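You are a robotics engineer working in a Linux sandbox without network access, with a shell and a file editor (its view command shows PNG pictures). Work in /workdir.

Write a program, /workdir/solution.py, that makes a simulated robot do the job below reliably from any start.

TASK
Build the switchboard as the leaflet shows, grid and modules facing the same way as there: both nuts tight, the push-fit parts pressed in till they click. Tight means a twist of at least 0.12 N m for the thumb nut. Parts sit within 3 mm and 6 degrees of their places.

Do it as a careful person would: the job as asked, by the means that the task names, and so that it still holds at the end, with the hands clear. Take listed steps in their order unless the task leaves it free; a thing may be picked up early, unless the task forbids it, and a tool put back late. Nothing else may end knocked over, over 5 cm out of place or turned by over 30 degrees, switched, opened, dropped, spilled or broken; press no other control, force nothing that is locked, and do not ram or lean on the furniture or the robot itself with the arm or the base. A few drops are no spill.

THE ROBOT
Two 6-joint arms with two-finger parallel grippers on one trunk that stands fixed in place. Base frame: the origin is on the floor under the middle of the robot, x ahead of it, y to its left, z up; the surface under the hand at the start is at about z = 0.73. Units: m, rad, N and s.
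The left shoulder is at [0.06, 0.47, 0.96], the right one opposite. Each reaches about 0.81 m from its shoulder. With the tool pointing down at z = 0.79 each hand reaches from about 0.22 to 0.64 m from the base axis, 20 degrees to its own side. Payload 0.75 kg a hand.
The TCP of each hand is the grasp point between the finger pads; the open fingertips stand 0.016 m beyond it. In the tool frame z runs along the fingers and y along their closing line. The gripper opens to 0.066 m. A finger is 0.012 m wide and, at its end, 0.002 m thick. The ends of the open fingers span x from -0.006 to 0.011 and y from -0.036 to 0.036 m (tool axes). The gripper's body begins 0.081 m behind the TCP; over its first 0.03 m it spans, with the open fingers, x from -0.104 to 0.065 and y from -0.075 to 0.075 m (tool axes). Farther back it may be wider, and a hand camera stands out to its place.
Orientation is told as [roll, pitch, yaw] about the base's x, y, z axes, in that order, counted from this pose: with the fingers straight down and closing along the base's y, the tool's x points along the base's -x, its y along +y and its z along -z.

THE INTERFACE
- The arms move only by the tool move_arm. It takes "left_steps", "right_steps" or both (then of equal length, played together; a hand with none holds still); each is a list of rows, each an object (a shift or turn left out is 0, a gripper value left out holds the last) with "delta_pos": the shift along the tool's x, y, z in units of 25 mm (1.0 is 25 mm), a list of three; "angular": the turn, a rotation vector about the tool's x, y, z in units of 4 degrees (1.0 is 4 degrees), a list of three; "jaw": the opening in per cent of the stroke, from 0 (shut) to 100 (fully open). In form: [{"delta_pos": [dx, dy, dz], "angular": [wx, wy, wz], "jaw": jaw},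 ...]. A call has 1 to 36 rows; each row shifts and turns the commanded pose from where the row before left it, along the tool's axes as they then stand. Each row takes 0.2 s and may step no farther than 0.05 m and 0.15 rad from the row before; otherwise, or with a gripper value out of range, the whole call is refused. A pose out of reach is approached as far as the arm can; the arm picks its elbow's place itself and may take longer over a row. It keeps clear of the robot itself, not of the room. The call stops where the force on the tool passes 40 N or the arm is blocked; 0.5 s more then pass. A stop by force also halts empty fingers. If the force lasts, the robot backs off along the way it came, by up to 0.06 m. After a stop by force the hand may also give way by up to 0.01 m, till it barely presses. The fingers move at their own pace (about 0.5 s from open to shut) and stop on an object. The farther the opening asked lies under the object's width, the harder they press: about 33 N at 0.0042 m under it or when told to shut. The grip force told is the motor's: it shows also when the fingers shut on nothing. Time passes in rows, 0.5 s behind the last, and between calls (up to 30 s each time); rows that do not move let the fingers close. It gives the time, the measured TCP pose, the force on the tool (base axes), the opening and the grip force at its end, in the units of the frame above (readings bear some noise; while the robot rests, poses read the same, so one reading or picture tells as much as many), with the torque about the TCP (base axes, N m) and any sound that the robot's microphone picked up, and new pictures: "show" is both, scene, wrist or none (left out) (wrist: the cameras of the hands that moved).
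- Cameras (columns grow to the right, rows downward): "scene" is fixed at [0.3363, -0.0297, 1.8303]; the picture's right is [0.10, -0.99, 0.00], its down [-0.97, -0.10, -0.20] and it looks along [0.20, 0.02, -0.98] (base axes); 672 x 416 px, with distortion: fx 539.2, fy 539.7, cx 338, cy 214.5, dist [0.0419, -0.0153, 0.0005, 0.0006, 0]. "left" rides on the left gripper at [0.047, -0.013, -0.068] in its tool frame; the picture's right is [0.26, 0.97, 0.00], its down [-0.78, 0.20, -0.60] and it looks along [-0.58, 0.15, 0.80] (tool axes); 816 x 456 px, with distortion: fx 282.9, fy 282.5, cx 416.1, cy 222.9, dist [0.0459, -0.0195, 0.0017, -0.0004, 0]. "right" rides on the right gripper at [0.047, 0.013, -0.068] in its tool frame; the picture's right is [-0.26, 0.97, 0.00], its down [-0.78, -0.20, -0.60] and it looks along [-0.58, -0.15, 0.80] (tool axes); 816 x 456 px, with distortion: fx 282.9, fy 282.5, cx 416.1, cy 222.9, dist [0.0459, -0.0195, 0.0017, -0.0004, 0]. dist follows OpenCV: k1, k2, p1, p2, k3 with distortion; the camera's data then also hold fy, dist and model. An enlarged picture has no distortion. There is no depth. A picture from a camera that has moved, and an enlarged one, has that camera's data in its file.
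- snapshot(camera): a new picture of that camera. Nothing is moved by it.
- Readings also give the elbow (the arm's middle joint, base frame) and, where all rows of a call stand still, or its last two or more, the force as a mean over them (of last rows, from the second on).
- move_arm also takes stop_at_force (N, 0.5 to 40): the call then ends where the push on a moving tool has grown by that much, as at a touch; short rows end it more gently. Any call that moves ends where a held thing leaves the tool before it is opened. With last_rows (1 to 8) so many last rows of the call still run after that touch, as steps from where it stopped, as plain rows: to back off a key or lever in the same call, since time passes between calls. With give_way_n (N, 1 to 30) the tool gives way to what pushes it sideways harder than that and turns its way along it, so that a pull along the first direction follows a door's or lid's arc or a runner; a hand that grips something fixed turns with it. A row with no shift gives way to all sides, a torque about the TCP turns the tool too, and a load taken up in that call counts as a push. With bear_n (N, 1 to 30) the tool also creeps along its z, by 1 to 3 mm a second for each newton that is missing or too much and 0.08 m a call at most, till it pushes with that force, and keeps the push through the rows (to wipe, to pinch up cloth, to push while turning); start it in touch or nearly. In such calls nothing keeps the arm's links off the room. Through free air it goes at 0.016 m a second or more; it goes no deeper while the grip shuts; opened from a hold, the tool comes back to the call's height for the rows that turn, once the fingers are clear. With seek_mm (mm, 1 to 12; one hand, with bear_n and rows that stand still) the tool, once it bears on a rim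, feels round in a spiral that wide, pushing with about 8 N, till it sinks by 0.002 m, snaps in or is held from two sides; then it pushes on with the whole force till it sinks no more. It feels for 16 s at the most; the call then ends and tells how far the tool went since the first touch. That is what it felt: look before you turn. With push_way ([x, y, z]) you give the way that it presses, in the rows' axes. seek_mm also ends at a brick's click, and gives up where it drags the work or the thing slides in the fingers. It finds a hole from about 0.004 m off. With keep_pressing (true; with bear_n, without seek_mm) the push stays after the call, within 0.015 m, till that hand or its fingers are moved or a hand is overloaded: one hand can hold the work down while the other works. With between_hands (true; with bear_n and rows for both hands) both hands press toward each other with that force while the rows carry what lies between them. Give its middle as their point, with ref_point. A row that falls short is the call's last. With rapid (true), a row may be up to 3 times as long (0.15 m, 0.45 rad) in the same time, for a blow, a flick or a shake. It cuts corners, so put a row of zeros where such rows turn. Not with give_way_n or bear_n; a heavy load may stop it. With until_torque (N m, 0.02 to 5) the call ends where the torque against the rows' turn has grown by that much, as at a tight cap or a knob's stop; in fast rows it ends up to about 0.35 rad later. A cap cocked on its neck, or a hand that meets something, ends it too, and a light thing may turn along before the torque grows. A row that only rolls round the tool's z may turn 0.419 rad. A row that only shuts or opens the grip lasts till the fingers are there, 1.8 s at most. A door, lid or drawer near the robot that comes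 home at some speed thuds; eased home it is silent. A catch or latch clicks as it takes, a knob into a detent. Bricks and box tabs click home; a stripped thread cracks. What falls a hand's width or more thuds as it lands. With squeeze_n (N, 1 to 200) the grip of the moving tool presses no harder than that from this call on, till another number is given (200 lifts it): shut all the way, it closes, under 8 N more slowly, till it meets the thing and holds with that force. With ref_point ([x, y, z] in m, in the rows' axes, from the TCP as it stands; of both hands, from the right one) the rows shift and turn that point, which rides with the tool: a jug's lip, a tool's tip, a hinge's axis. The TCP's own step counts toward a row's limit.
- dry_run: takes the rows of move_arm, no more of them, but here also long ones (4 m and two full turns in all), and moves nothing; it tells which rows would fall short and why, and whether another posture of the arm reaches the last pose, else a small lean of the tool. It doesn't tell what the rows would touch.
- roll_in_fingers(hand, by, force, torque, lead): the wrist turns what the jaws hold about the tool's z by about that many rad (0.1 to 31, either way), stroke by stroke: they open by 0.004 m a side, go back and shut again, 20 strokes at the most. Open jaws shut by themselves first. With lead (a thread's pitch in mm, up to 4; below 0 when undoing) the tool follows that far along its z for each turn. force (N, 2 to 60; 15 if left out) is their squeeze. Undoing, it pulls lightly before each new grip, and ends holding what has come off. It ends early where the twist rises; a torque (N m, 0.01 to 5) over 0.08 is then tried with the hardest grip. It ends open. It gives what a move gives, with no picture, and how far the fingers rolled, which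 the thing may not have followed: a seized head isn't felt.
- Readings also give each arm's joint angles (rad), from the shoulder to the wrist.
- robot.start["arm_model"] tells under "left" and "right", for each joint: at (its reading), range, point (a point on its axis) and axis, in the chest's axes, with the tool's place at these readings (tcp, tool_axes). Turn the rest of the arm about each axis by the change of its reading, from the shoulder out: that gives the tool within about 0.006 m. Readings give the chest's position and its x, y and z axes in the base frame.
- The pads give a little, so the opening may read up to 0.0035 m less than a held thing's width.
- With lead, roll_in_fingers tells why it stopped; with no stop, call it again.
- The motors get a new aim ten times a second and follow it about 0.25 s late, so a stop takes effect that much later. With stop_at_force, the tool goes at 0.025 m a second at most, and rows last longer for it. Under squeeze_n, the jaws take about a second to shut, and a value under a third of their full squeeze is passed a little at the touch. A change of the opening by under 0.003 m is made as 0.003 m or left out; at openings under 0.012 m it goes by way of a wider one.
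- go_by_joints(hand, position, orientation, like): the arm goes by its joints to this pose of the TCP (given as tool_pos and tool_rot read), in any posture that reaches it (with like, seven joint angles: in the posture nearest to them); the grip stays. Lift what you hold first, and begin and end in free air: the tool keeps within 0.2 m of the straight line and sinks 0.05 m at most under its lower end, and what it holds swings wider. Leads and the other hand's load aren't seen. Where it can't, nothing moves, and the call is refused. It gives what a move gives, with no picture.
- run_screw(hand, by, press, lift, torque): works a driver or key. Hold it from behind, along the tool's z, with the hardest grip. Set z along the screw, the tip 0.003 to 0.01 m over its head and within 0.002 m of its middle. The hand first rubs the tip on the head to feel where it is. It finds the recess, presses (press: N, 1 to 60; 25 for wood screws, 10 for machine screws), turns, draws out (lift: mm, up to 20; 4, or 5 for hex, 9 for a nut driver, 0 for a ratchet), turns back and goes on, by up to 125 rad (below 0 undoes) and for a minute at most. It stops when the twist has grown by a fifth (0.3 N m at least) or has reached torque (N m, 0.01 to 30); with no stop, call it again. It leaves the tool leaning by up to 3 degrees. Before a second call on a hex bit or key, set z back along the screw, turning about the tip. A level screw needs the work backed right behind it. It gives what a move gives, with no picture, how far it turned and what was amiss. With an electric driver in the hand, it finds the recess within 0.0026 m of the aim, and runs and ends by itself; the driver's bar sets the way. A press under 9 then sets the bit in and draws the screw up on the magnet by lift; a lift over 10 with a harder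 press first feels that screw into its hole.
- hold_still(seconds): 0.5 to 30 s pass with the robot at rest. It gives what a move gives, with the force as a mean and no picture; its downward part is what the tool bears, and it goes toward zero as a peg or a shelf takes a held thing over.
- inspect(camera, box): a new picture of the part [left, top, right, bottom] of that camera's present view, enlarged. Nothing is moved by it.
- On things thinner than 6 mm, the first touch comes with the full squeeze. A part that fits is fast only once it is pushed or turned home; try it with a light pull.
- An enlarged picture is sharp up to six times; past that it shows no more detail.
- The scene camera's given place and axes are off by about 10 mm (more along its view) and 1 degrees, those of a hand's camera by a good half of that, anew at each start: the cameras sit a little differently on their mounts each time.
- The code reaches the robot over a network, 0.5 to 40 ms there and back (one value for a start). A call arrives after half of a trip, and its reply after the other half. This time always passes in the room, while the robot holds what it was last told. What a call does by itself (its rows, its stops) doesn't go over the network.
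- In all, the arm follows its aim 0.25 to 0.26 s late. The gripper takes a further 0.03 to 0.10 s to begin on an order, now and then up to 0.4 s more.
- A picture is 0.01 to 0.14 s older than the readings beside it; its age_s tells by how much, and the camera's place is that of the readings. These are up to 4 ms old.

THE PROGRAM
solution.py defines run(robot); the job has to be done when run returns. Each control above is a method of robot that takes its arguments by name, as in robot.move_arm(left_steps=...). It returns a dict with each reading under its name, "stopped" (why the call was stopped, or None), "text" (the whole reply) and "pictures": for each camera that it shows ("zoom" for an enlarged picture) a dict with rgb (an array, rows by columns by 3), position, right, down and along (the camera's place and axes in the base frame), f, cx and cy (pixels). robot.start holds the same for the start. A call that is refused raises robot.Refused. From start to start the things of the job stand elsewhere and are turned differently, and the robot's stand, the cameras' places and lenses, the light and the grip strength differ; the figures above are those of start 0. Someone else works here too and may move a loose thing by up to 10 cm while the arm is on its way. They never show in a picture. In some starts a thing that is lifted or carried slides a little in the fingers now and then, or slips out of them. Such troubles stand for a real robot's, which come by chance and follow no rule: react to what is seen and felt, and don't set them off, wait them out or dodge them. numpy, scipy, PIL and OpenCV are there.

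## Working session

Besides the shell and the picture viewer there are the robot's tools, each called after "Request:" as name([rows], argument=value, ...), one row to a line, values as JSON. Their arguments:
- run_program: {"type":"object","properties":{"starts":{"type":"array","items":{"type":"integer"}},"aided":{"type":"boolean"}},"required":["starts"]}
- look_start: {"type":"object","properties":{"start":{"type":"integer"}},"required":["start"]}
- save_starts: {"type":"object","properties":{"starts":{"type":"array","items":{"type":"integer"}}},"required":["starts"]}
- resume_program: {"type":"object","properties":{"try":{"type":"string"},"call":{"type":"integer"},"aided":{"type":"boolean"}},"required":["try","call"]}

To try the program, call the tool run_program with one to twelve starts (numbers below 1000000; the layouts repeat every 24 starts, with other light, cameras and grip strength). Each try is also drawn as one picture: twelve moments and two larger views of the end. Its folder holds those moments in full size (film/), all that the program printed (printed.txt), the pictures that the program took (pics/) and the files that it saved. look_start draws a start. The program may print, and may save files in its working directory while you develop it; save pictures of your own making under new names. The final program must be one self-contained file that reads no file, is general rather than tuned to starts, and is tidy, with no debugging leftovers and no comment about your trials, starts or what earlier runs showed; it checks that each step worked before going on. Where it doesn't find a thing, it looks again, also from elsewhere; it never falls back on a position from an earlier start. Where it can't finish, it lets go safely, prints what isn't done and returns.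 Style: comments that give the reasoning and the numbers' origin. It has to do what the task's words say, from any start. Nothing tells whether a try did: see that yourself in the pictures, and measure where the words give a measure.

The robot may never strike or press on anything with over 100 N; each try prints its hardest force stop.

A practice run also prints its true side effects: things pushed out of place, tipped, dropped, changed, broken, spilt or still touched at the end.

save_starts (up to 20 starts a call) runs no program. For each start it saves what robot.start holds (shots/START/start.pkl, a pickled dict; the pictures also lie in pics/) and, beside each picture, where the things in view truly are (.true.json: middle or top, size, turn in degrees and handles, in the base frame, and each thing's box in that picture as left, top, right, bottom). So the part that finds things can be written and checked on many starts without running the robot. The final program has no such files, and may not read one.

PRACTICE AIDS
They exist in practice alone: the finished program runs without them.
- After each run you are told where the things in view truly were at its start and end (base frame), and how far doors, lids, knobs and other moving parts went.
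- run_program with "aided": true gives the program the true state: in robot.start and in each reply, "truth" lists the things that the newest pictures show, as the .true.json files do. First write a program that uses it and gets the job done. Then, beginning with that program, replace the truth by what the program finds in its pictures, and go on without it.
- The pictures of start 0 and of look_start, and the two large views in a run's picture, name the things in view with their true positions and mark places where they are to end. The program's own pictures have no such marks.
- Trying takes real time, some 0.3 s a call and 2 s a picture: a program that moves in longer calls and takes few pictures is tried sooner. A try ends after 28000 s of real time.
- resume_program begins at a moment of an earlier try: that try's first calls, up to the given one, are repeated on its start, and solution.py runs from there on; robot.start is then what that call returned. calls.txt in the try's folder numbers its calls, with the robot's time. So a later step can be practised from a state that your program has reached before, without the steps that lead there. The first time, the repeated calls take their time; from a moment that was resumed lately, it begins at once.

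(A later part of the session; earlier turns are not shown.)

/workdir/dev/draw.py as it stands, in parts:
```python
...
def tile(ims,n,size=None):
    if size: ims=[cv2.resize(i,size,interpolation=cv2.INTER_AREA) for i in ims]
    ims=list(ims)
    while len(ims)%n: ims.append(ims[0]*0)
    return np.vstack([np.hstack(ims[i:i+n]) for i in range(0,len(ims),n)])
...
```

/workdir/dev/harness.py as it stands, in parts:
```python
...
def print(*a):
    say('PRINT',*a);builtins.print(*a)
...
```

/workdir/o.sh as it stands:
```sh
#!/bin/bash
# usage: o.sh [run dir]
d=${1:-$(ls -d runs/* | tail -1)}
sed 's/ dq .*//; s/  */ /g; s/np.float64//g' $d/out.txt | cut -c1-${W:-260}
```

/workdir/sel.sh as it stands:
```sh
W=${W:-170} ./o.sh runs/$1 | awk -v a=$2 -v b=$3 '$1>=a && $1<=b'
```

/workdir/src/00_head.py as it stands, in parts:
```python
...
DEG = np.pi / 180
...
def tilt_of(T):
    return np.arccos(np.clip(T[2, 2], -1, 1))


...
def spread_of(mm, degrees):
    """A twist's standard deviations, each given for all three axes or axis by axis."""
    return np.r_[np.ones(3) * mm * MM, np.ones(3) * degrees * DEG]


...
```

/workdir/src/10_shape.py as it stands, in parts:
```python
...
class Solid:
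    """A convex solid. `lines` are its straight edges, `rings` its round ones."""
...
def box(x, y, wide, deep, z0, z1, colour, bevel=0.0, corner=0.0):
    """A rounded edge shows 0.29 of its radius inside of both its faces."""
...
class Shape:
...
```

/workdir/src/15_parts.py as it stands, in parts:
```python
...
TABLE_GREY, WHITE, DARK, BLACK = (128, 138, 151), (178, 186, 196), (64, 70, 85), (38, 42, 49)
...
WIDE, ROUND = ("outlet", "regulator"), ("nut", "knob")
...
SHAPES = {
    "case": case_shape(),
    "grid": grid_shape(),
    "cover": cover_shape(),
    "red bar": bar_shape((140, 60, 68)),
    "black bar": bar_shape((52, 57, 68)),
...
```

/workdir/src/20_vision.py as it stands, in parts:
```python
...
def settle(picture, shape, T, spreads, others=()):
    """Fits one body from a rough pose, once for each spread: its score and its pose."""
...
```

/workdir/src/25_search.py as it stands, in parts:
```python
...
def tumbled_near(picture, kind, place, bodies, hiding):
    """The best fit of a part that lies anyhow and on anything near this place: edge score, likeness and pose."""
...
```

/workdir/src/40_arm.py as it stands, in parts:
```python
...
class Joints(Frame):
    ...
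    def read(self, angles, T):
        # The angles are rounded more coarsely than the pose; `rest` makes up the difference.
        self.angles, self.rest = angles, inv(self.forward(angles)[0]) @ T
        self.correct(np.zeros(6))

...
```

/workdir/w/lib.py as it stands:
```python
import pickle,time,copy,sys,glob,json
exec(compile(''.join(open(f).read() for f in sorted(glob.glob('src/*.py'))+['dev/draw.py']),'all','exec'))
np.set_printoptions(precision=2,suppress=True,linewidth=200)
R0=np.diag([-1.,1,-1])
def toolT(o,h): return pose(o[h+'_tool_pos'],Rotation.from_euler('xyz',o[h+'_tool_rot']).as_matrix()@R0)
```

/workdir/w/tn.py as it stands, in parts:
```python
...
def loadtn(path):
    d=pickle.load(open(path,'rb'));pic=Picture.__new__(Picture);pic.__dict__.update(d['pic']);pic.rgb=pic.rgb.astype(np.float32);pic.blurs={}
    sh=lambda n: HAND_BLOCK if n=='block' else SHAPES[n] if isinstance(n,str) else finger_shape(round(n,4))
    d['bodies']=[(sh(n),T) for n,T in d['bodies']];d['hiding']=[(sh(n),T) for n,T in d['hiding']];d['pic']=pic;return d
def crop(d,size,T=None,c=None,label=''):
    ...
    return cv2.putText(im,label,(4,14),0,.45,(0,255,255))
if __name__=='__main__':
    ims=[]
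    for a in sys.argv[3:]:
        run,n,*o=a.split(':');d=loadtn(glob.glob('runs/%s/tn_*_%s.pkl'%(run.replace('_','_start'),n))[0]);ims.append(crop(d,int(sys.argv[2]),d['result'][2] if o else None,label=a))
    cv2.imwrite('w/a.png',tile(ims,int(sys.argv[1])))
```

Request:
run_program(starts=[40,41,42,43,44,45], aided=true)

```text
start 40: the program ran to its end; ended at 607 s after 308 calls; force stops 0; side effects: none; picture: runs/032_start40/film.png
truly, at the start (base frame, m): switchboard case middle [0.601, -0.021, 0.755], turned -92.0 degrees; module grid middle [0.702, 0.229, 0.737], turned -84.0 degrees; red terminal bar middle [0.443, 0.04, 0.738], turned -95.0 degrees; black terminal bar middle [0.476, -0.08, 0.738], turned -71.0 degrees; thumb nut middle [0.462, -0.153, 0.735], turned -92.0 degrees; thumb nut middle [0.433, -0.196, 0.735], turned -112.0 degrees; pilot module middle [0.567, -0.29, 0.746], turned -87.0 degrees; switch module middle [0.548, 0.321, 0.747], turned -81.0 degrees; switch module middle [0.584, 0.255, 0.747], turned -91.0 degrees; fan regulator middle [0.549, -0.184, 0.749], turned -84.0 degrees; fuse module middle [0.493, -0.328, 0.746], turned -95.0 degrees; switch module middle [0.555, 0.204, 0.747], turned -99.0 degrees; outlet module middle [0.396, 0.178, 0.745], turned -87.0 degrees; outlet module middle [0.466, 0.247, 0.745], turned -76.0 degrees; switch module middle [0.502, 0.122, 0.747], turned -97.0 degrees; regulator knob middle [0.487, -0.283, 0.737], turned -110.0 degrees
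truly, at the end (base frame, m): switchboard case middle [0.601, -0.021, 0.755], turned -92.0 degrees; module grid middle [0.702, 0.229, 0.737], turned -84.0 degrees; red terminal bar middle [0.443, 0.04, 0.738], turned -95.0 degrees; black terminal bar middle [0.476, -0.08, 0.738], turned -71.0 degrees; thumb nut middle [0.462, -0.153, 0.735], turned -92.0 degrees; thumb nut middle [0.433, -0.196, 0.735], turned -112.0 degrees; pilot module middle [0.567, -0.29, 0.746], turned -87.0 degrees; switch module middle [0.548, 0.321, 0.747], turned -81.0 degrees; switch module middle [0.584, 0.255, 0.747], turned -91.0 degrees; fan regulator middle [0.549, -0.184, 0.749], turned -84.0 degrees; fuse module middle [0.493, -0.328, 0.746], turned -95.0 degrees; switch module middle [0.588, 0.183, 0.747], turned -96.0 degrees; outlet module middle [0.396, 0.178, 0.745], turned -87.0 degrees; outlet module middle [0.533, 0.224, 0.745], turned -123.0 degrees; switch module middle [0.502, 0.122, 0.747], turned -97.0 degrees; regulator knob middle [0.487, -0.283, 0.737], turned -110.0 degrees

start 41: the program ran to its end; ended at 421 s after 212 calls; force stops 0; side effects: none; picture: runs/032_start41/film.png
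truly, at the start (base frame, m): switchboard case middle [0.644, -0.015, 0.755], turned -112.0 degrees; module grid middle [0.708, 0.269, 0.737], turned -80.0 degrees; red terminal bar middle [0.458, 0.054, 0.738], turned -95.0 degrees; black terminal bar middle [0.458, -0.026, 0.738], turned -101.0 degrees; thumb nut middle [0.462, -0.129, 0.735], turned -62.0 degrees; thumb nut middle [0.508, -0.218, 0.735], turned -59.0 degrees; pilot module middle [0.561, -0.259, 0.746], turned -92.0 degrees; switch module middle [0.542, 0.314, 0.747], turned -115.0 degrees; switch module middle [0.505, 0.254, 0.747], turned -74.0 degrees; fan regulator middle [0.563, -0.202, 0.749], turned -89.0 degrees; fuse module middle [0.533, -0.342, 0.746], turned -110.0 degrees; switch module middle [0.57, 0.217, 0.747], turned -86.0 degrees; outlet module middle [0.408, 0.275, 0.745], turned -69.0 degrees; outlet module middle [0.477, 0.184, 0.745], turned -51.0 degrees; switch module middle [0.494, 0.121, 0.747], turned -91.0 degrees; regulator knob middle [0.477, -0.297, 0.737], turned -55.0 degrees
truly, at the end (base frame, m): switchboard case middle [0.644, -0.015, 0.755], turned -112.0 degrees; module grid middle [0.708, 0.269, 0.737], turned -80.0 degrees; red terminal bar middle [0.458, 0.054, 0.738], turned -95.0 degrees; black terminal bar middle [0.458, -0.026, 0.738], turned -101.0 degrees; thumb nut middle [0.462, -0.129, 0.735], turned -62.0 degrees; thumb nut middle [0.508, -0.218, 0.735], turned -59.0 degrees; pilot module middle [0.561, -0.259, 0.746], turned -92.0 degrees; switch module middle [0.542, 0.314, 0.747], turned -115.0 degrees; switch module middle [0.505, 0.254, 0.747], turned -74.0 degrees; fan regulator middle [0.563, -0.202, 0.749], turned -89.0 degrees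; fuse module middle [0.533, -0.342, 0.746], turned -110.0 degrees; switch module middle [0.645, 0.127, 0.745], turned -142.0 degrees; outlet module middle [0.408, 0.275, 0.745], turned -69.0 degrees; outlet module middle [0.477, 0.184, 0.745], turned -51.0 degrees; switch module middle [0.494, 0.121, 0.747], turned -91.0 degrees; regulator knob middle [0.477, -0.297, 0.737], turned -55.0 degrees

start 42: the program ran to its end; ended at 306 s after 308 calls; force stops 0; side effects: none; picture: runs/032_start42/film.png
truly, at the start (base frame, m): switchboard case middle [0.633, -0.004, 0.755], turned -94.0 degrees; module grid middle [0.69, 0.259, 0.737], turned -95.0 degrees; red terminal bar middle [0.481, 0.04, 0.738], turned -71.0 degrees; black terminal bar middle [0.525, -0.092, 0.738], turned -92.0 degrees; thumb nut middle [0.566, -0.151, 0.735], turned -99.0 degrees; thumb nut middle [0.429, -0.171, 0.735], turned -75.0 degrees; pilot module middle [0.585, -0.253, 0.746], turned -79.0 degrees; switch module middle [0.548, 0.345, 0.747], turned -94.0 degrees; switch module middle [0.468, 0.271, 0.747], turned -63.0 degrees; fan regulator middle [0.437, -0.058, 0.749], turned -124.0 degrees; fuse module middle [0.496, -0.322, 0.746], turned -117.0 degrees; switch module middle [0.572, 0.21, 0.747], turned -80.0 degrees; outlet module middle [0.371, 0.176, 0.745], turned -75.0 degrees; outlet module middle [0.492, 0.167, 0.745], turned -59.0 degrees; switch module middle [0.5, 0.101, 0.747], turned -97.0 degrees; regulator knob middle [0.505, -0.175, 0.737], turned -116.0 degrees
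truly, at the end (base frame, m): switchboard case middle [0.633, -0.004, 0.755], turned -94.0 degrees; module grid middle [0.69, 0.259, 0.737], turned -95.0 degrees; red terminal bar middle [0.288, -0.195, 0.738], turned -29.0 degrees; black terminal bar middle [0.525, -0.092, 0.738], turned -92.0 degrees; thumb nut middle [0.566, -0.151, 0.735], turned -99.0 degrees; thumb nut middle [0.429, -0.171, 0.735], turned -75.0 degrees; pilot module middle [0.585, -0.253, 0.746], turned -79.0 degrees; switch module middle [0.548, 0.345, 0.747], turned -94.0 degrees; switch module middle [0.468, 0.271, 0.747], turned -63.0 degrees; fan regulator middle [0.437, -0.058, 0.749], turned -124.0 degrees; fuse module middle [0.496, -0.322, 0.746], turned -117.0 degrees; switch module middle [0.572, 0.21, 0.747], turned -80.0 degrees; outlet module middle [0.371, 0.176, 0.745], turned -75.0 degrees; outlet module middle [0.492, 0.167, 0.745], turned -59.0 degrees; switch module middle [0.5, 0.101, 0.747], turned -97.0 degrees; regulator knob middle [0.505, -0.175, 0.737], turned -116.0 degrees

start 43: the program ran to its end; ended at 1080 s after 530 calls; force stops 0; side effects: none; picture: runs/032_start43/film.png
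truly, at the start (base frame, m): switchboard case middle [0.605, -0.004, 0.755], turned -99.0 degrees; module grid middle [0.689, 0.252, 0.737], turned -87.0 degrees; red terminal bar middle [0.443, 0.052, 0.738], turned -87.0 degrees; black terminal bar middle [0.457, -0.036, 0.738], turned -88.0 degrees; thumb nut middle [0.424, -0.11, 0.735], turned -105.0 degrees; thumb nut middle [0.486, -0.111, 0.735], turned -83.0 degrees; pilot module middle [0.587, -0.288, 0.746], turned -105.0 degrees; switch module middle [0.472, 0.264, 0.747], turned -114.0 degrees; switch module middle [0.483, 0.216, 0.747], turned -94.0 degrees; fan regulator middle [0.58, -0.183, 0.749], turned -70.0 degrees; fuse module middle [0.5, -0.333, 0.746], turned -74.0 degrees; switch module middle [0.498, 0.146, 0.747], turned -65.0 degrees; outlet module middle [0.389, 0.215, 0.745], turned -80.0 degrees; outlet module middle [0.391, 0.136, 0.745], turned -112.0 degrees; switch module middle [0.573, 0.14, 0.747], turned -95.0 degrees; regulator knob middle [0.401, -0.238, 0.737], turned -123.0 degrees
truly, at the end (base frame, m): switchboard case middle [0.605, -0.004, 0.755], turned -99.0 degrees; module grid middle [0.689, 0.252, 0.737], turned -87.0 degrees; red terminal bar middle [0.443, 0.052, 0.738], turned -87.0 degrees; black terminal bar middle [0.457, -0.036, 0.738], turned -88.0 degrees; thumb nut middle [0.424, -0.11, 0.735], turned -105.0 degrees; thumb nut middle [0.486, -0.111, 0.735], turned -83.0 degrees; pilot module middle [0.587, -0.288, 0.746], turned -105.0 degrees; switch module middle [0.472, 0.264, 0.747], turned -114.0 degrees; switch module middle [0.483, 0.216, 0.747], turned -94.0 degrees; fan regulator middle [0.358, -0.357, 0.749], turned -120.0 degrees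; fuse module middle [0.5, -0.333, 0.746], turned -74.0 degrees; switch module middle [0.297, -0.198, 0.747], turned -29.0 degrees; outlet module middle [0.389, 0.215, 0.745], turned -80.0 degrees; outlet module middle [0.29, 0.177, 0.745], turned -153.0 degrees; switch module middle [0.573, 0.14, 0.747], turned -95.0 degrees; regulator knob middle [0.401, -0.238, 0.737], turned -123.0 degrees

start 44: the program ran to its end; ended at 751 s after 723 calls; force stops 0; side effects: none; picture: runs/032_start44/film.png
truly, at the start (base frame, m): switchboard case middle [0.604, 0.009, 0.755], turned -95.0 degrees; module grid middle [0.694, 0.26, 0.737], turned -100.0 degrees; red terminal bar middle [0.453, 0.017, 0.738], turned -58.0 degrees; black terminal bar middle [0.451, -0.086, 0.738], turned -121.0 degrees; thumb nut middle [0.482, -0.149, 0.735], turned -121.0 degrees; thumb nut middle [0.396, -0.144, 0.735], turned -61.0 degrees; pilot module middle [0.568, -0.28, 0.746], turned -97.0 degrees; switch module middle [0.564, 0.33, 0.747], turned -107.0 degrees; switch module middle [0.561, 0.267, 0.747], turned -96.0 degrees; fan regulator middle [0.546, -0.166, 0.749], turned -91.0 degrees; fuse module middle [0.454, -0.318, 0.746], turned -107.0 degrees; switch module middle [0.504, 0.156, 0.747], turned -73.0 degrees; outlet module middle [0.484, 0.309, 0.745], turned -119.0 degrees; outlet module middle [0.362, 0.098, 0.745], turned -79.0 degrees; switch module middle [0.568, 0.173, 0.747], turned -84.0 degrees; regulator knob middle [0.386, -0.201, 0.737], turned -113.0 degrees
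truly, at the end (base frame, m): switchboard case middle [0.604, 0.009, 0.755], turned -95.0 degrees; module grid middle [0.694, 0.26, 0.737], turned -100.0 degrees; red terminal bar middle [0.392, 0.399, 0.738], turned 90.0 degrees; black terminal bar middle [0.451, -0.086, 0.738], turned -121.0 degrees; thumb nut middle [0.453, -0.419, 0.735], turned 157.0 degrees; thumb nut middle [0.396, -0.144, 0.735], turned -61.0 degrees; pilot module middle [0.372, -0.238, 0.746], turned 122.0 degrees; switch module middle [0.564, 0.33, 0.747], turned -107.0 degrees; switch module middle [0.331, 0.22, 0.747], turned -61.0 degrees; fan regulator middle [0.354, -0.378, 0.749], turned 151.0 degrees; fuse module middle [0.454, -0.318, 0.746], turned -107.0 degrees; switch module middle [0.504, 0.156, 0.747], turned -73.0 degrees; outlet module middle [0.484, 0.309, 0.745], turned -119.0 degrees; outlet module middle [0.513, 0.48, 0.745], turned 90.0 degrees; switch module middle [0.568, 0.173, 0.747], turned -84.0 degrees; regulator knob middle [0.277, -0.215, 0.737], turned 44.0 degrees

start 45: the program ran to its end; ended at 315 s after 181 calls; force stops 0; side effects: none; picture: runs/032_start45/film.png
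truly, at the start (base frame, m): switchboard case middle [0.62, -0.022, 0.755], turned -90.0 degrees; module grid middle [0.699, 0.235, 0.737], turned -86.0 degrees; red terminal bar middle [0.462, 0.097, 0.738], turned -106.0 degrees; black terminal bar middle [0.506, -0.074, 0.738], turned -71.0 degrees; thumb nut middle [0.578, -0.168, 0.735], turned -74.0 degrees; thumb nut middle [0.455, -0.186, 0.735], turned -74.0 degrees; pilot module middle [0.558, -0.217, 0.746], turned -117.0 degrees; switch module middle [0.503, 0.205, 0.747], turned -94.0 degrees; switch module middle [0.504, 0.266, 0.747], turned -52.0 degrees; fan regulator middle [0.436, -0.054, 0.749], turned -127.0 degrees; fuse module middle [0.477, -0.317, 0.746], turned -108.0 degrees; switch module middle [0.57, 0.205, 0.747], turned -65.0 degrees; outlet module middle [0.383, 0.168, 0.745], turned -57.0 degrees; outlet module middle [0.359, 0.095, 0.745], turned -101.0 degrees; switch module middle [0.457, 0.031, 0.747], turned -79.0 degrees; regulator knob middle [0.473, -0.225, 0.737], turned -80.0 degrees
truly, at the end (base frame, m): switchboard case middle [0.62, -0.022, 0.755], turned -90.0 degrees; module grid middle [0.699, 0.235, 0.737], turned -86.0 degrees; red terminal bar middle [0.462, 0.097, 0.738], turned -106.0 degrees; black terminal bar middle [0.492, -0.078, 0.736], turned 135.0 degrees; thumb nut middle [0.578, -0.168, 0.735], turned -74.0 degrees; thumb nut middle [0.455, -0.186, 0.735], turned -74.0 degrees; pilot module middle [0.558, -0.217, 0.746], turned -117.0 degrees; switch module middle [0.503, 0.205, 0.747], turned -94.0 degrees; switch module middle [0.504, 0.266, 0.747], turned -52.0 degrees; fan regulator middle [0.436, -0.054, 0.749], turned -127.0 degrees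; fuse module middle [0.477, -0.317, 0.746], turned -108.0 degrees; switch module middle [0.57, 0.205, 0.747], turned -65.0 degrees; outlet module middle [0.383, 0.168, 0.745], turned -57.0 degrees; outlet module middle [0.359, 0.095, 0.745], turned -101.0 degrees; switch module middle [0.457, 0.031, 0.747], turned -79.0 degrees; regulator knob middle [0.473, -0.225, 0.737], turned -80.0 degrees
```

```bash
cd /workdir && cat > ds.sh <<'EOF'
for d in runs/$1_*; do echo "--- $d"; W=170 ./o.sh $d | grep -E 'RECOVERED|FAILED|SETBACK|Error|Refused|real|passed its limit|out of reach|AUDIT \[.+\]' | cut -d' ' -f2,4- | sed 's/## //; s/RECOVERED/ok/; s/SETBACK the/!/'| cut -c1-70 | head -30 | tr '\n' '|'; echo; done
EOF
chmod +x ds.sh; ./ds.sh 032
```

```text
--- runs/032_start40
112 ! outlet cannot be gripped where it lies|154 ! outlet is not where it was|194 ! outlet is not where it was|221 ! outlet is not where it was|237 ! outlet is not where it was|270 ! fingers did not close on the outlet|306 ! fingers did not close on the outlet|306 FAILED outlet|308 real 1013 s, cpu 474 s|
--- runs/032_start41
92 ! switch is not where it was|107 ! switch is not where it was|118 ! switch cannot be gripped where it lies|143 ! switch is not where it was|163 ! switch is not where it was|180 ! switch is not where it was|210 ! fingers did not close on the switch|210 FAILED switch|212 real 672 s, cpu 262 s|
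--- runs/032_start42
187 ! red bar is not where it was|201 ! red bar is not where it was|308 FAILED red bar|308 real 370 s, cpu 48 s|
--- runs/032_start43
91 ! switch is not where it was|118 ! switch is not where it was|131 ! switch is not where it was|242 ok switch 5|272 ok outlet 0|311 ! regulator cannot be gripped where it lies|349 ! regulator cannot be gripped where it lies|396 ! regulator is not where it was|416 ! regulator cannot be gripped where it lies|530 ok regulator 6|530 real 1587 s, cpu 755 s|
--- runs/032_start44
85 ok knob 0|152 ok switch 1|247 AUDIT ['pilot 2mm -180deg']|247 ok pilot 2|350 ! red bar is not where it was|449 AUDIT ['pilot 2mm -180deg', 'red bar 2mm -180deg']|449 ok red bar 5|519 ! left arm was stopped on its way|522 ! left arm was stopped on its way|525 ! left arm was stopped on its way|528 ! left arm was stopped on its way|550 AUDIT ['pilot 2mm -180deg', 'red bar 1mm -180deg']|550 ok outlet 5|613 AUDIT ['pilot 1mm -180deg', 'red bar 1mm -180deg']|613 ok regulator 1|723 AUDIT ['pilot 2mm -180deg', 'red bar 1mm 180deg']|723 ok nut 2|723 real 859 s, cpu 109 s|
--- runs/032_start45
92 ! black bar is not where it was|111 ! black bar is not where it was|124 ! black bar is not where it was|138 ! black bar is not where it was|151 ! black bar is not where it was|164 ! black bar is not where it was|179 ! black bar is not where it was|179 FAILED black bar|181 real 460 s, cpu 140 s|
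```

```bash
cd /workdir && f(){ W=170 ./sel.sh $1 $2 $3 | grep -E 'tumbled|## (pick|examine|set_down|search)|SETBACK|reach|stopped' | grep -vE '\] -?[0-3]?[0-9] -?[0-9]+ (\[|TRUE)' | sed 's/tumbled //; s/\[[^]]*\] \([0-9]* -*[0-9]*\) \[/\1 [/' | cut -d' ' -f2,4-| cut -c1-140; echo; }; f 032_start40 60 150; f 032_start41 60 107; f 032_start42 60 300; f 032_start43 60 118; f 032_start43 280 311; f 032_start44 510 525;  f 032_start45 60 111
```

```text
67 ## pick outlet@(464,243) left c0.0 lean0 w45
88 2 outlet 56 47 [531. 222. 745.] tilt 179 TRUE [([0.533, 0.224, 0.745], 180)] 5s
91 5 outlet 54 78 [584. 184. 752.] tilt 90 TRUE [] 5s
96 10 switch 58 67 [558. 173. 795.] tilt 89 TRUE [([0.588, 0.183, 0.747], 0)] 8s
97 11 switch 52 53 [511. 238. 741.] tilt 89 TRUE [] 4s
98 12 switch 65 84 [576. 174. 790.] tilt 0 TRUE [([0.588, 0.183, 0.747], 0)] 8s
102 16 switch 71 87 [753. 127. 752.] tilt 94 TRUE [] 5s
102 ## search ['outlet', 'switch'] still lost []
107 ## examine outlet@(584,199)
109 17 outlet 47 74 [580. 188. 752.] tilt 89 TRUE [] 5s
109 18 outlet 54 62 [859. -23. 745.] tilt 179 TRUE [] 2s
109 21 outlet 54 49 [864. 158. 745.] tilt 179 TRUE [] 8s
109 ## examine switch@(751,144)
111 22 switch 66 85 [735. 148. 755.] tilt 60 TRUE [] 8s
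112 SETBACK the outlet cannot be gripped where it lies
124 23 outlet 44 17 [866. -10. 745.] tilt 179 TRUE [] 1s
128 27 outlet 54 79 [585. 184. 752.] tilt 90 TRUE [] 5s
131 30 outlet 51 50 [535. 226. 745.] tilt 179 TRUE [([0.533, 0.224, 0.745], 180)] 5s
134 33 switch 64 81 [735. 160. 756.] tilt 84 TRUE [] 6s
140 39 switch 71 87 [754. 127. 753.] tilt 94 TRUE [] 5s
140 ## search ['outlet', 'switch'] still lost []
145 ## examine outlet@(585,199)
147 40 outlet 53 73 [581. 191. 752.] tilt 89 TRUE [] 5s
147 41 outlet 51 63 [860. -24. 745.] tilt 179 TRUE [] 1s
147 43 outlet 44 58 [575. 216. 779.] tilt 89 TRUE [([0.533, 0.224, 0.745], 180)] 7s
147 44 outlet 53 78 [627. 106. 767.] tilt 129 TRUE [] 7s
147 ## examine switch@(752,144)
149 45 switch 55 82 [718. 143. 760.] tilt 48 TRUE [] 6s
149 47 switch 62 54 [822. 221. 747.] tilt 0 TRUE [] 4s
149 48 switch 52 27 [713. -95. 741.] tilt 89 TRUE [] 8s
149 49 switch 71 0 [896. 177. 741.] tilt 90 TRUE [] 5s
149 50 switch 52 40 [914. 20. 747.] tilt 179 TRUE [] 2s
149 51 switch 45 43 [774. 202. 748.] tilt 0 TRUE [] 6s
150 ## pick outlet@(624,95) left c3.8 lean112 w44

76 3 switch 55 31 [647. 129. 747.] tilt 179 TRUE [([0.645, 0.127, 0.745], 174)] 5s
81 8 switch 80 87 [492. 130. 771.] tilt 89 TRUE [([0.494, 0.121, 0.747], 0)] 7s
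81 ## search ['switch'] still lost []
85 ## examine switch@(491,146)
87 9 switch 65 80 [478. 135. 781.] tilt 89 TRUE [([0.494, 0.121, 0.747], 0)] 7s
87 11 switch 53 58 [646. 128. 747.] tilt 179 TRUE [([0.645, 0.127, 0.745], 174)] 5s
88 ## pick switch@(477,151) left c3.0 lean90 w22
92 SETBACK the switch is not where it was
100 ## examine switch@(495,146)
102 13 switch 60 81 [480. 135. 781.] tilt 89 TRUE [([0.494, 0.121, 0.747], 0)] 7s
102 15 switch 55 58 [646. 129. 747.] tilt 179 TRUE [([0.645, 0.127, 0.745], 174)] 7s
102 16 switch 46 65 [474. 202. 787.] tilt 120 TRUE [([0.505, 0.254, 0.747], 0)] 9s
102 17 switch 59 81 [480. 135. 781.] tilt 89 TRUE [([0.494, 0.121, 0.747], 0)] 10s
103 ## pick switch@(478,151) left c3.0 lean90 w22
107 SETBACK the switch is not where it was

85 2 red bar 86 87 [471. -2. 736.] tilt 89 TRUE [([0.466, 0.002, 0.736], 90)] 1s
85 ## search ['red bar'] still lost []
90 ## examine red bar@(462,0)
92 3 red bar 90 89 [470. -2. 736.] tilt 90 TRUE [([0.466, 0.002, 0.736], 90)] 4s
93 ## pick red bar@(462,0) right c4.4 lean90 w15
112 ## set_down right red bar@(459,-3) [ 330. -208. 736.]
133 4 red bar 83 79 [ 330. -202. 736.] tilt 90 TRUE [([0.328, -0.197, 0.736], 90)] 1s
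133 ## search ['red bar'] still lost []
138 ## examine red bar@(330,-193)
140 5 red bar 80 81 [ 330. -199. 736.] tilt 90 TRUE [([0.328, -0.197, 0.736], 90)] 1s
141 ## pick red bar@(329,-207) right c4.8 lean52 w60
159 ## set_down right red bar@(329,-209) [ 330. -200. 730.]
174 6 red bar 71 75 [ 333. -202. 738.] tilt 179 TRUE [([0.328, -0.197, 0.754], 178)] 1s
175 7 red bar 72 74 [ 333. -202. 738.] tilt 179 TRUE [([0.328, -0.197, 0.754], 178)] 1s
177 ## search ['red bar'] still lost []
182 ## examine red bar@(333,-202)
184 10 red bar 75 79 [ 334. -202. 736.] tilt 90 TRUE [([0.328, -0.197, 0.754], 178)] 1s
185 ## pick red bar@(326,-198) right c4.8 lean52 w60
187 SETBACK the red bar is not where it was
196 ## examine red bar@(325,-199)
198 11 red bar 75 79 [ 334. -201. 736.] tilt 89 TRUE [([0.328, -0.197, 0.754], 178)] 1s
199 ## pick red bar@(326,-198) right c4.8 lean52 w60
201 SETBACK the red bar is not where it was
210 ## examine red bar@(325,-199)
212 12 red bar 71 78 [ 334. -202. 736.] tilt 89 TRUE [([0.328, -0.197, 0.754], 178)] 2s
212 13 red bar 71 77 [ 334. -202. 736.] tilt 89 TRUE [([0.328, -0.197, 0.754], 178)] 2s
213 ## pick red bar@(341,-205) right c3.0 lean90 w15
225 ## set_down right red bar@(335,-205) [ 330. -208. 736.]
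246 14 red bar 70 78 [ 329. -201. 738.] tilt 179 TRUE [([0.33, -0.199, 0.746], 174)] 2s
248 ## search ['red bar'] still lost []
253 ## examine red bar@(329,-201)
255 17 red bar 87 80 [ 329. -202. 738.] tilt 179 TRUE [([0.33, -0.199, 0.746], 174)] 2s
256 ## pick red bar@(329,-202) right c4.4 lean142 w12
265 ## set_down right red bar@(330,-202) [ 326. -213. 760.]
280 18 red bar 87 82 [ 330. -219. 760.] tilt 89 TRUE [([0.327, -0.212, 0.76], 90)] 1s
280 ## search ['red bar'] still lost []
285 ## examine red bar@(326,-211)
287 19 red bar 84 83 [ 330. -218. 760.] tilt 89 TRUE [([0.327, -0.212, 0.76], 90)] 1s
288 ## pick red bar@(325,-211) right c4.0 lean52 w12
300 ## set_down right red bar@(324,-211) [ 290. -200. 730.]

74 1 outlet 98 91 [387. 135. 745.] tilt 0 TRUE [([0.39, 0.137, 0.745], 0)] 1s
76 3 switch 42 33 [434. 114. 747.] tilt 179 TRUE [([0.435, 0.114, 0.745], 174)] 5s
77 4 switch 62 53 [369. 117. 781.] tilt 89 TRUE [] 7s
82 ## search ['outlet', 'switch'] still lost []
86 ## examine switch@(363,101)
88 10 switch 41 62 [389. 128. 771.] tilt 90 TRUE [] 8s
88 14 switch 76 58 [433. 122. 756.] tilt 123 TRUE [([0.435, 0.114, 0.745], 174)] 5s
89 ## pick switch@(423,111) left c3.7 lean90 w32
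91 SETBACK the switch is not where it was
101 15 switch 44 45 [427. 106. 754.] tilt 139 TRUE [([0.435, 0.114, 0.745], 174)] 5s
109 ## search ['switch'] still lost ['switch']
113 ## examine switch@(423,111)
115 24 switch 51 78 [437. 139. 755.] tilt 86 TRUE [([0.435, 0.114, 0.745], 174)] 7s
115 26 switch 52 76 [393. 191. 782.] tilt 81 TRUE [] 8s
116 ## pick switch@(395,174) left c5.3 lean45 w22
118 SETBACK the switch is not where it was

294 56 regulator 54 65 [ 573. -251. 750.] tilt 179 TRUE [([0.579, -0.24, 0.748], 158)] 8s
301 ## search ['regulator'] still lost []
308 ## examine regulator@(572,-250)
310 66 regulator 52 66 [812. -51. 749.] tilt 158 TRUE [] 2s
310 67 regulator 50 58 [819. -66. 749.] tilt 158 TRUE [] 6s
310 68 regulator 52 66 [812. -51. 749.] tilt 158 TRUE [] 2s
310 69 regulator 55 52 [ 844. -167. 749.] tilt 158 TRUE [] 7s
311 SETBACK the regulator cannot be gripped where it lies

517 ## set_down left outlet@(283,331) [490. 460. 730.]
518 move_arm {} | stopped in row 27 (left hand): the arm was blocked; the commanded pose is now the measured one | the left forearm leant on
519 SETBACK the left arm was stopped on its way
520 ## set_down left outlet@(494,439) [490. 460. 730.]
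521 move_arm {} | stopped in row 5 (left hand): the arm was blocked; the commanded pose is now the measured one | the left forearm leant on 
522 SETBACK the left arm was stopped on its way
523 ## set_down left outlet@(495,439) [510. 460. 730.]
524 move_arm {} | stopped in row 4 (left hand): the arm was blocked; the commanded pose is now the measured one | the left forearm leant on 
525 SETBACK the left arm was stopped on its way

78 1 black bar 61 79 [488. -75. 748.] tilt 130 TRUE [([0.492, -0.078, 0.736], 90)] 4s
79 2 black bar 53 61 [491. -79. 736.] tilt 89 TRUE [([0.492, -0.078, 0.736], 90)] 4s
83 ## search ['black bar'] still lost []
87 ## examine black bar@(482,-78)
89 7 black bar 54 76 [481. -79. 754.] tilt 124 TRUE [([0.492, -0.078, 0.736], 90)] 5s
89 8 black bar 80 0 [500. 10. 736.] tilt 90 TRUE [] 7s
90 ## pick black bar@(484,-73) right c3.9 lean90 w15
92 SETBACK the black bar is not where it was
100 ## examine black bar@(490,-68)
102 9 black bar 46 81 [481. -78. 755.] tilt 113 TRUE [([0.492, -0.078, 0.736], 90)] 5s
102 11 black bar 61 0 [ 849. -426. 736.] tilt 89 TRUE [] 4s
105 12 black bar 82 0 [489. -79. 736.] tilt 89 TRUE [([0.492, -0.078, 0.736], 90)] 3s
105 13 black bar 43 63 [623. 83. 760.] tilt 179 TRUE [] 8s
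105 ## search ['black bar'] still lost ['black bar']
108 14 black bar 69 77 [490. -79. 736.] tilt 89 TRUE [([0.492, -0.078, 0.736], 90)] 4s
108 15 black bar 69 77 [490. -79. 736.] tilt 89 TRUE [([0.492, -0.078, 0.736], 90)] 6s
108 ## search ['black bar'] still lost []
109 ## pick black bar@(484,-84) right c4.5 lean90 w15
111 SETBACK the black bar is not where it was
```

```bash
cd /workdir && python w/tn.py 5 300 032_40:2 032_40:2:o 032_41:3 032_41:11 032_41:11:o 032_43:3 032_43:14 032_43:56 032_45:2 032_45:7 032_45:7:o 032_42:6 032_42:10 032_42:10:o 032_45:12:o; grep -h "leant" runs/032_start44/out.txt | head -1 | cut -c1-400
```

```text
 518  550.7     move_arm {} | stopped in row 27 (left hand): the arm was blocked; the commanded pose is now the measured one | the left forearm leant on something, up to 30 N / stopped in row 27 (left hand): the arm was blocked; the commanded pose is now the measured one
```

View /workdir/w/a.png

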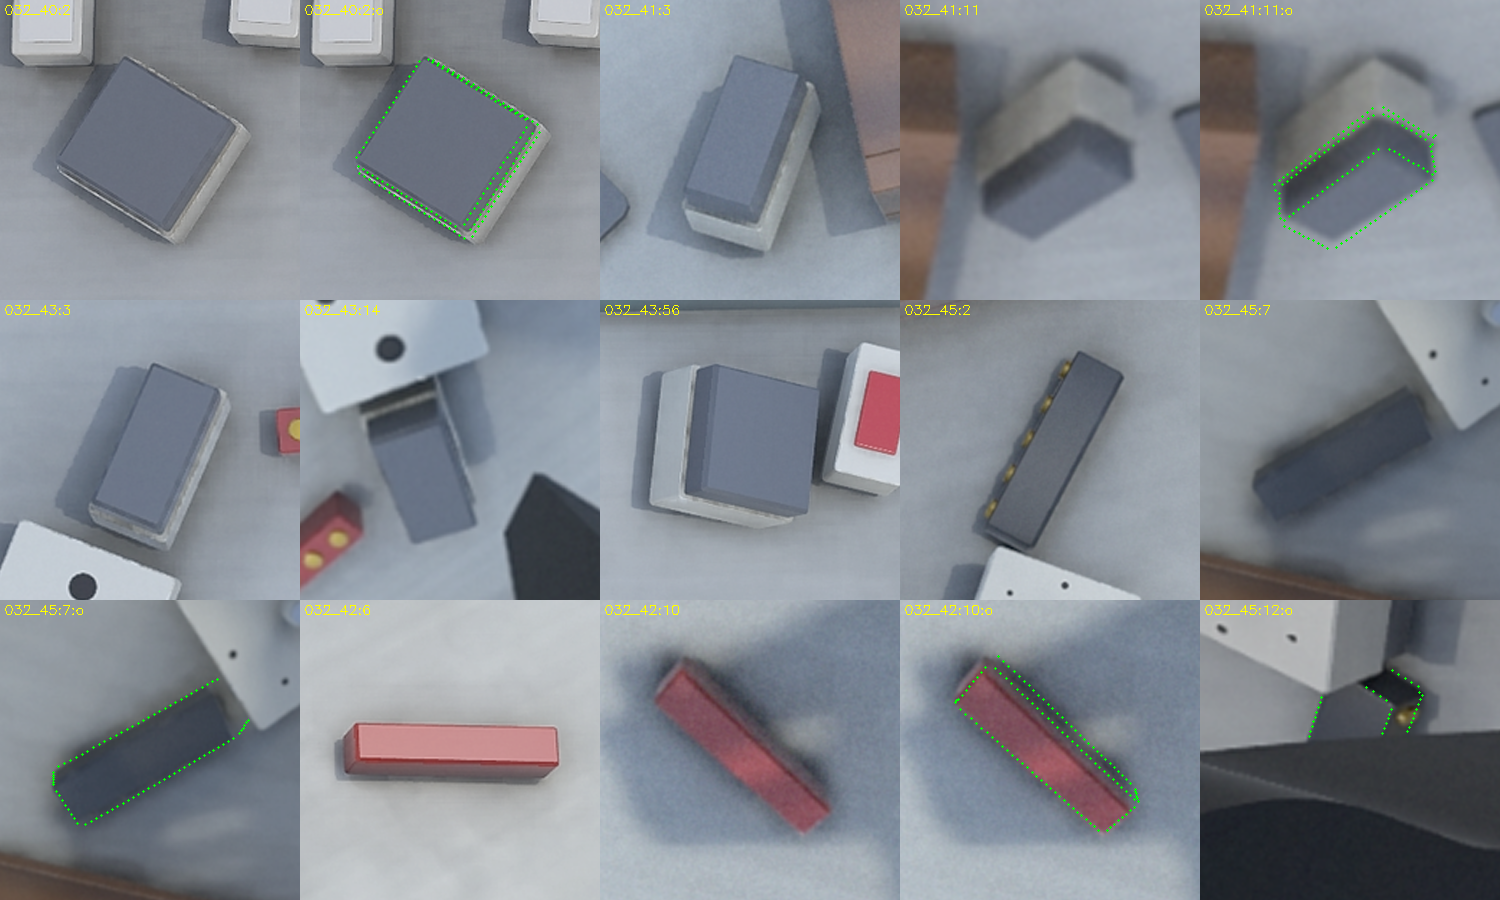

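```bash
cd /workdir && cat > /tmp/a.py <<'EOF'
exec(open('w/tn.py').read().split("if __name__")[0])
D=[]
for a,up in [('032_40:2',(0,0,-1)),('030_44:13',(0,0,-1)),('032_41:3',None),('032_41:11',None),('032_43:3',None),('030_42:25',0),('030_42:20',0),('030_42:29',0),('030_43:4',0),('030_43:59',0),('030_41:7',0),('030_41:11',0),('030_41:12',0)]:
    run,n=a.split(':');d=loadtn(glob.glob('runs/%s/tn_*_%s.pkl'%(run.replace('_','_start'),n))[0])
    r=tumbled_near(d['pic'],d['kind'],d['place'],d['bodies'],d['hiding']) if a[:3]=='030' else d['result']
    d['result']=r;d['a']=a;D.append(d)
def shape(kind,dw,dd,tap,z1=12):
    s=SHAPES[kind];w=45 if kind in WIDE else 22.8
    ring=lambda z,i:[(a*((w-dw)/2-i),b*(dd/2-i),z) for a,b in ((-1,-1),(1,-1),(1,1),(-1,1))]
    lo,hi=ring(0,tap),ring(z1,0)
    return Shape([box(0,0,w,44.2,z1,30,WHITE,.5,1.5),Solid(lo+hi,DARK,list(zip(lo,hi))+list(zip(lo,lo[1:]+lo[:1]))+list(zip(hi,hi[1:]+hi[:1])))]+s.solids[2:],2)
def ev(*p,draw=False):
    sc=[];ims=[]
    for d in D:
        sh=shape(d['kind'],*p);s,T=settle(d['pic'],sh,d['result'][2],[spread_of((2,2,1),4),spread_of(1,2)],d['bodies']+d['hiding']);sc.append(s)
        if draw: o=SHAPES[d['kind']];SHAPES[d['kind']]=sh;ims.append(crop(d,300,T,label=d['a']+' %d t%d'%(s*100,tilt_of(T)/DEG)));SHAPES[d['kind']]=o
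    if draw: cv2.imwrite('w/a.png',tile(ims,5))
    return np.array(sc)
R=[(ev(*p).mean(),p) for p in itertools.product((3.2,4.2,5.2),(41.2,40.2,39.2),(0,.6,1.2),(12,11.3))]
for m,p in sorted(R)[::-1][:8]: print('%.3f'%m,p,ev(*p))
print(ev(3.2,41.2,0));ev(*max(R)[1],draw=True)
EOF
OMP_NUM_THREADS=1 timeout 550 python /tmp/a.py
```

```text
0.712 (3.2, 41.2, 0.6, 11.3) [0.68 0.74 0.66 0.84 0.58 0.76 0.62 0.62 0.65 0.72 0.85 0.82 0.72]
0.708 (3.2, 41.2, 0, 12) [0.68 0.73 0.66 0.78 0.42 0.77 0.72 0.56 0.65 0.68 0.87 0.89 0.78]
0.708 (3.2, 41.2, 0.6, 12) [0.69 0.76 0.69 0.78 0.28 0.8  0.69 0.69 0.67 0.69 0.91 0.83 0.74]
0.696 (4.2, 41.2, 0.6, 12) [0.63 0.78 0.55 0.81 0.55 0.79 0.66 0.65 0.66 0.67 0.91 0.74 0.65]
0.694 (3.2, 41.2, 0, 11.3) [0.61 0.73 0.64 0.83 0.42 0.75 0.59 0.59 0.62 0.73 0.85 0.9  0.76]
0.691 (3.2, 40.2, 0, 12) [0.55 0.56 0.68 0.76 0.48 0.79 0.66 0.58 0.67 0.7  0.88 0.88 0.78]
0.686 (3.2, 40.2, 0.6, 12) [0.64 0.65 0.63 0.77 0.3  0.78 0.66 0.71 0.69 0.69 0.84 0.81 0.75]
0.685 (3.2, 40.2, 0.6, 11.3) [0.61 0.64 0.56 0.82 0.6  0.74 0.62 0.64 0.62 0.72 0.82 0.79 0.72]
[0.68 0.73 0.66 0.78 0.42 0.77 0.72 0.56 0.65 0.68 0.87 0.89 0.78]
```

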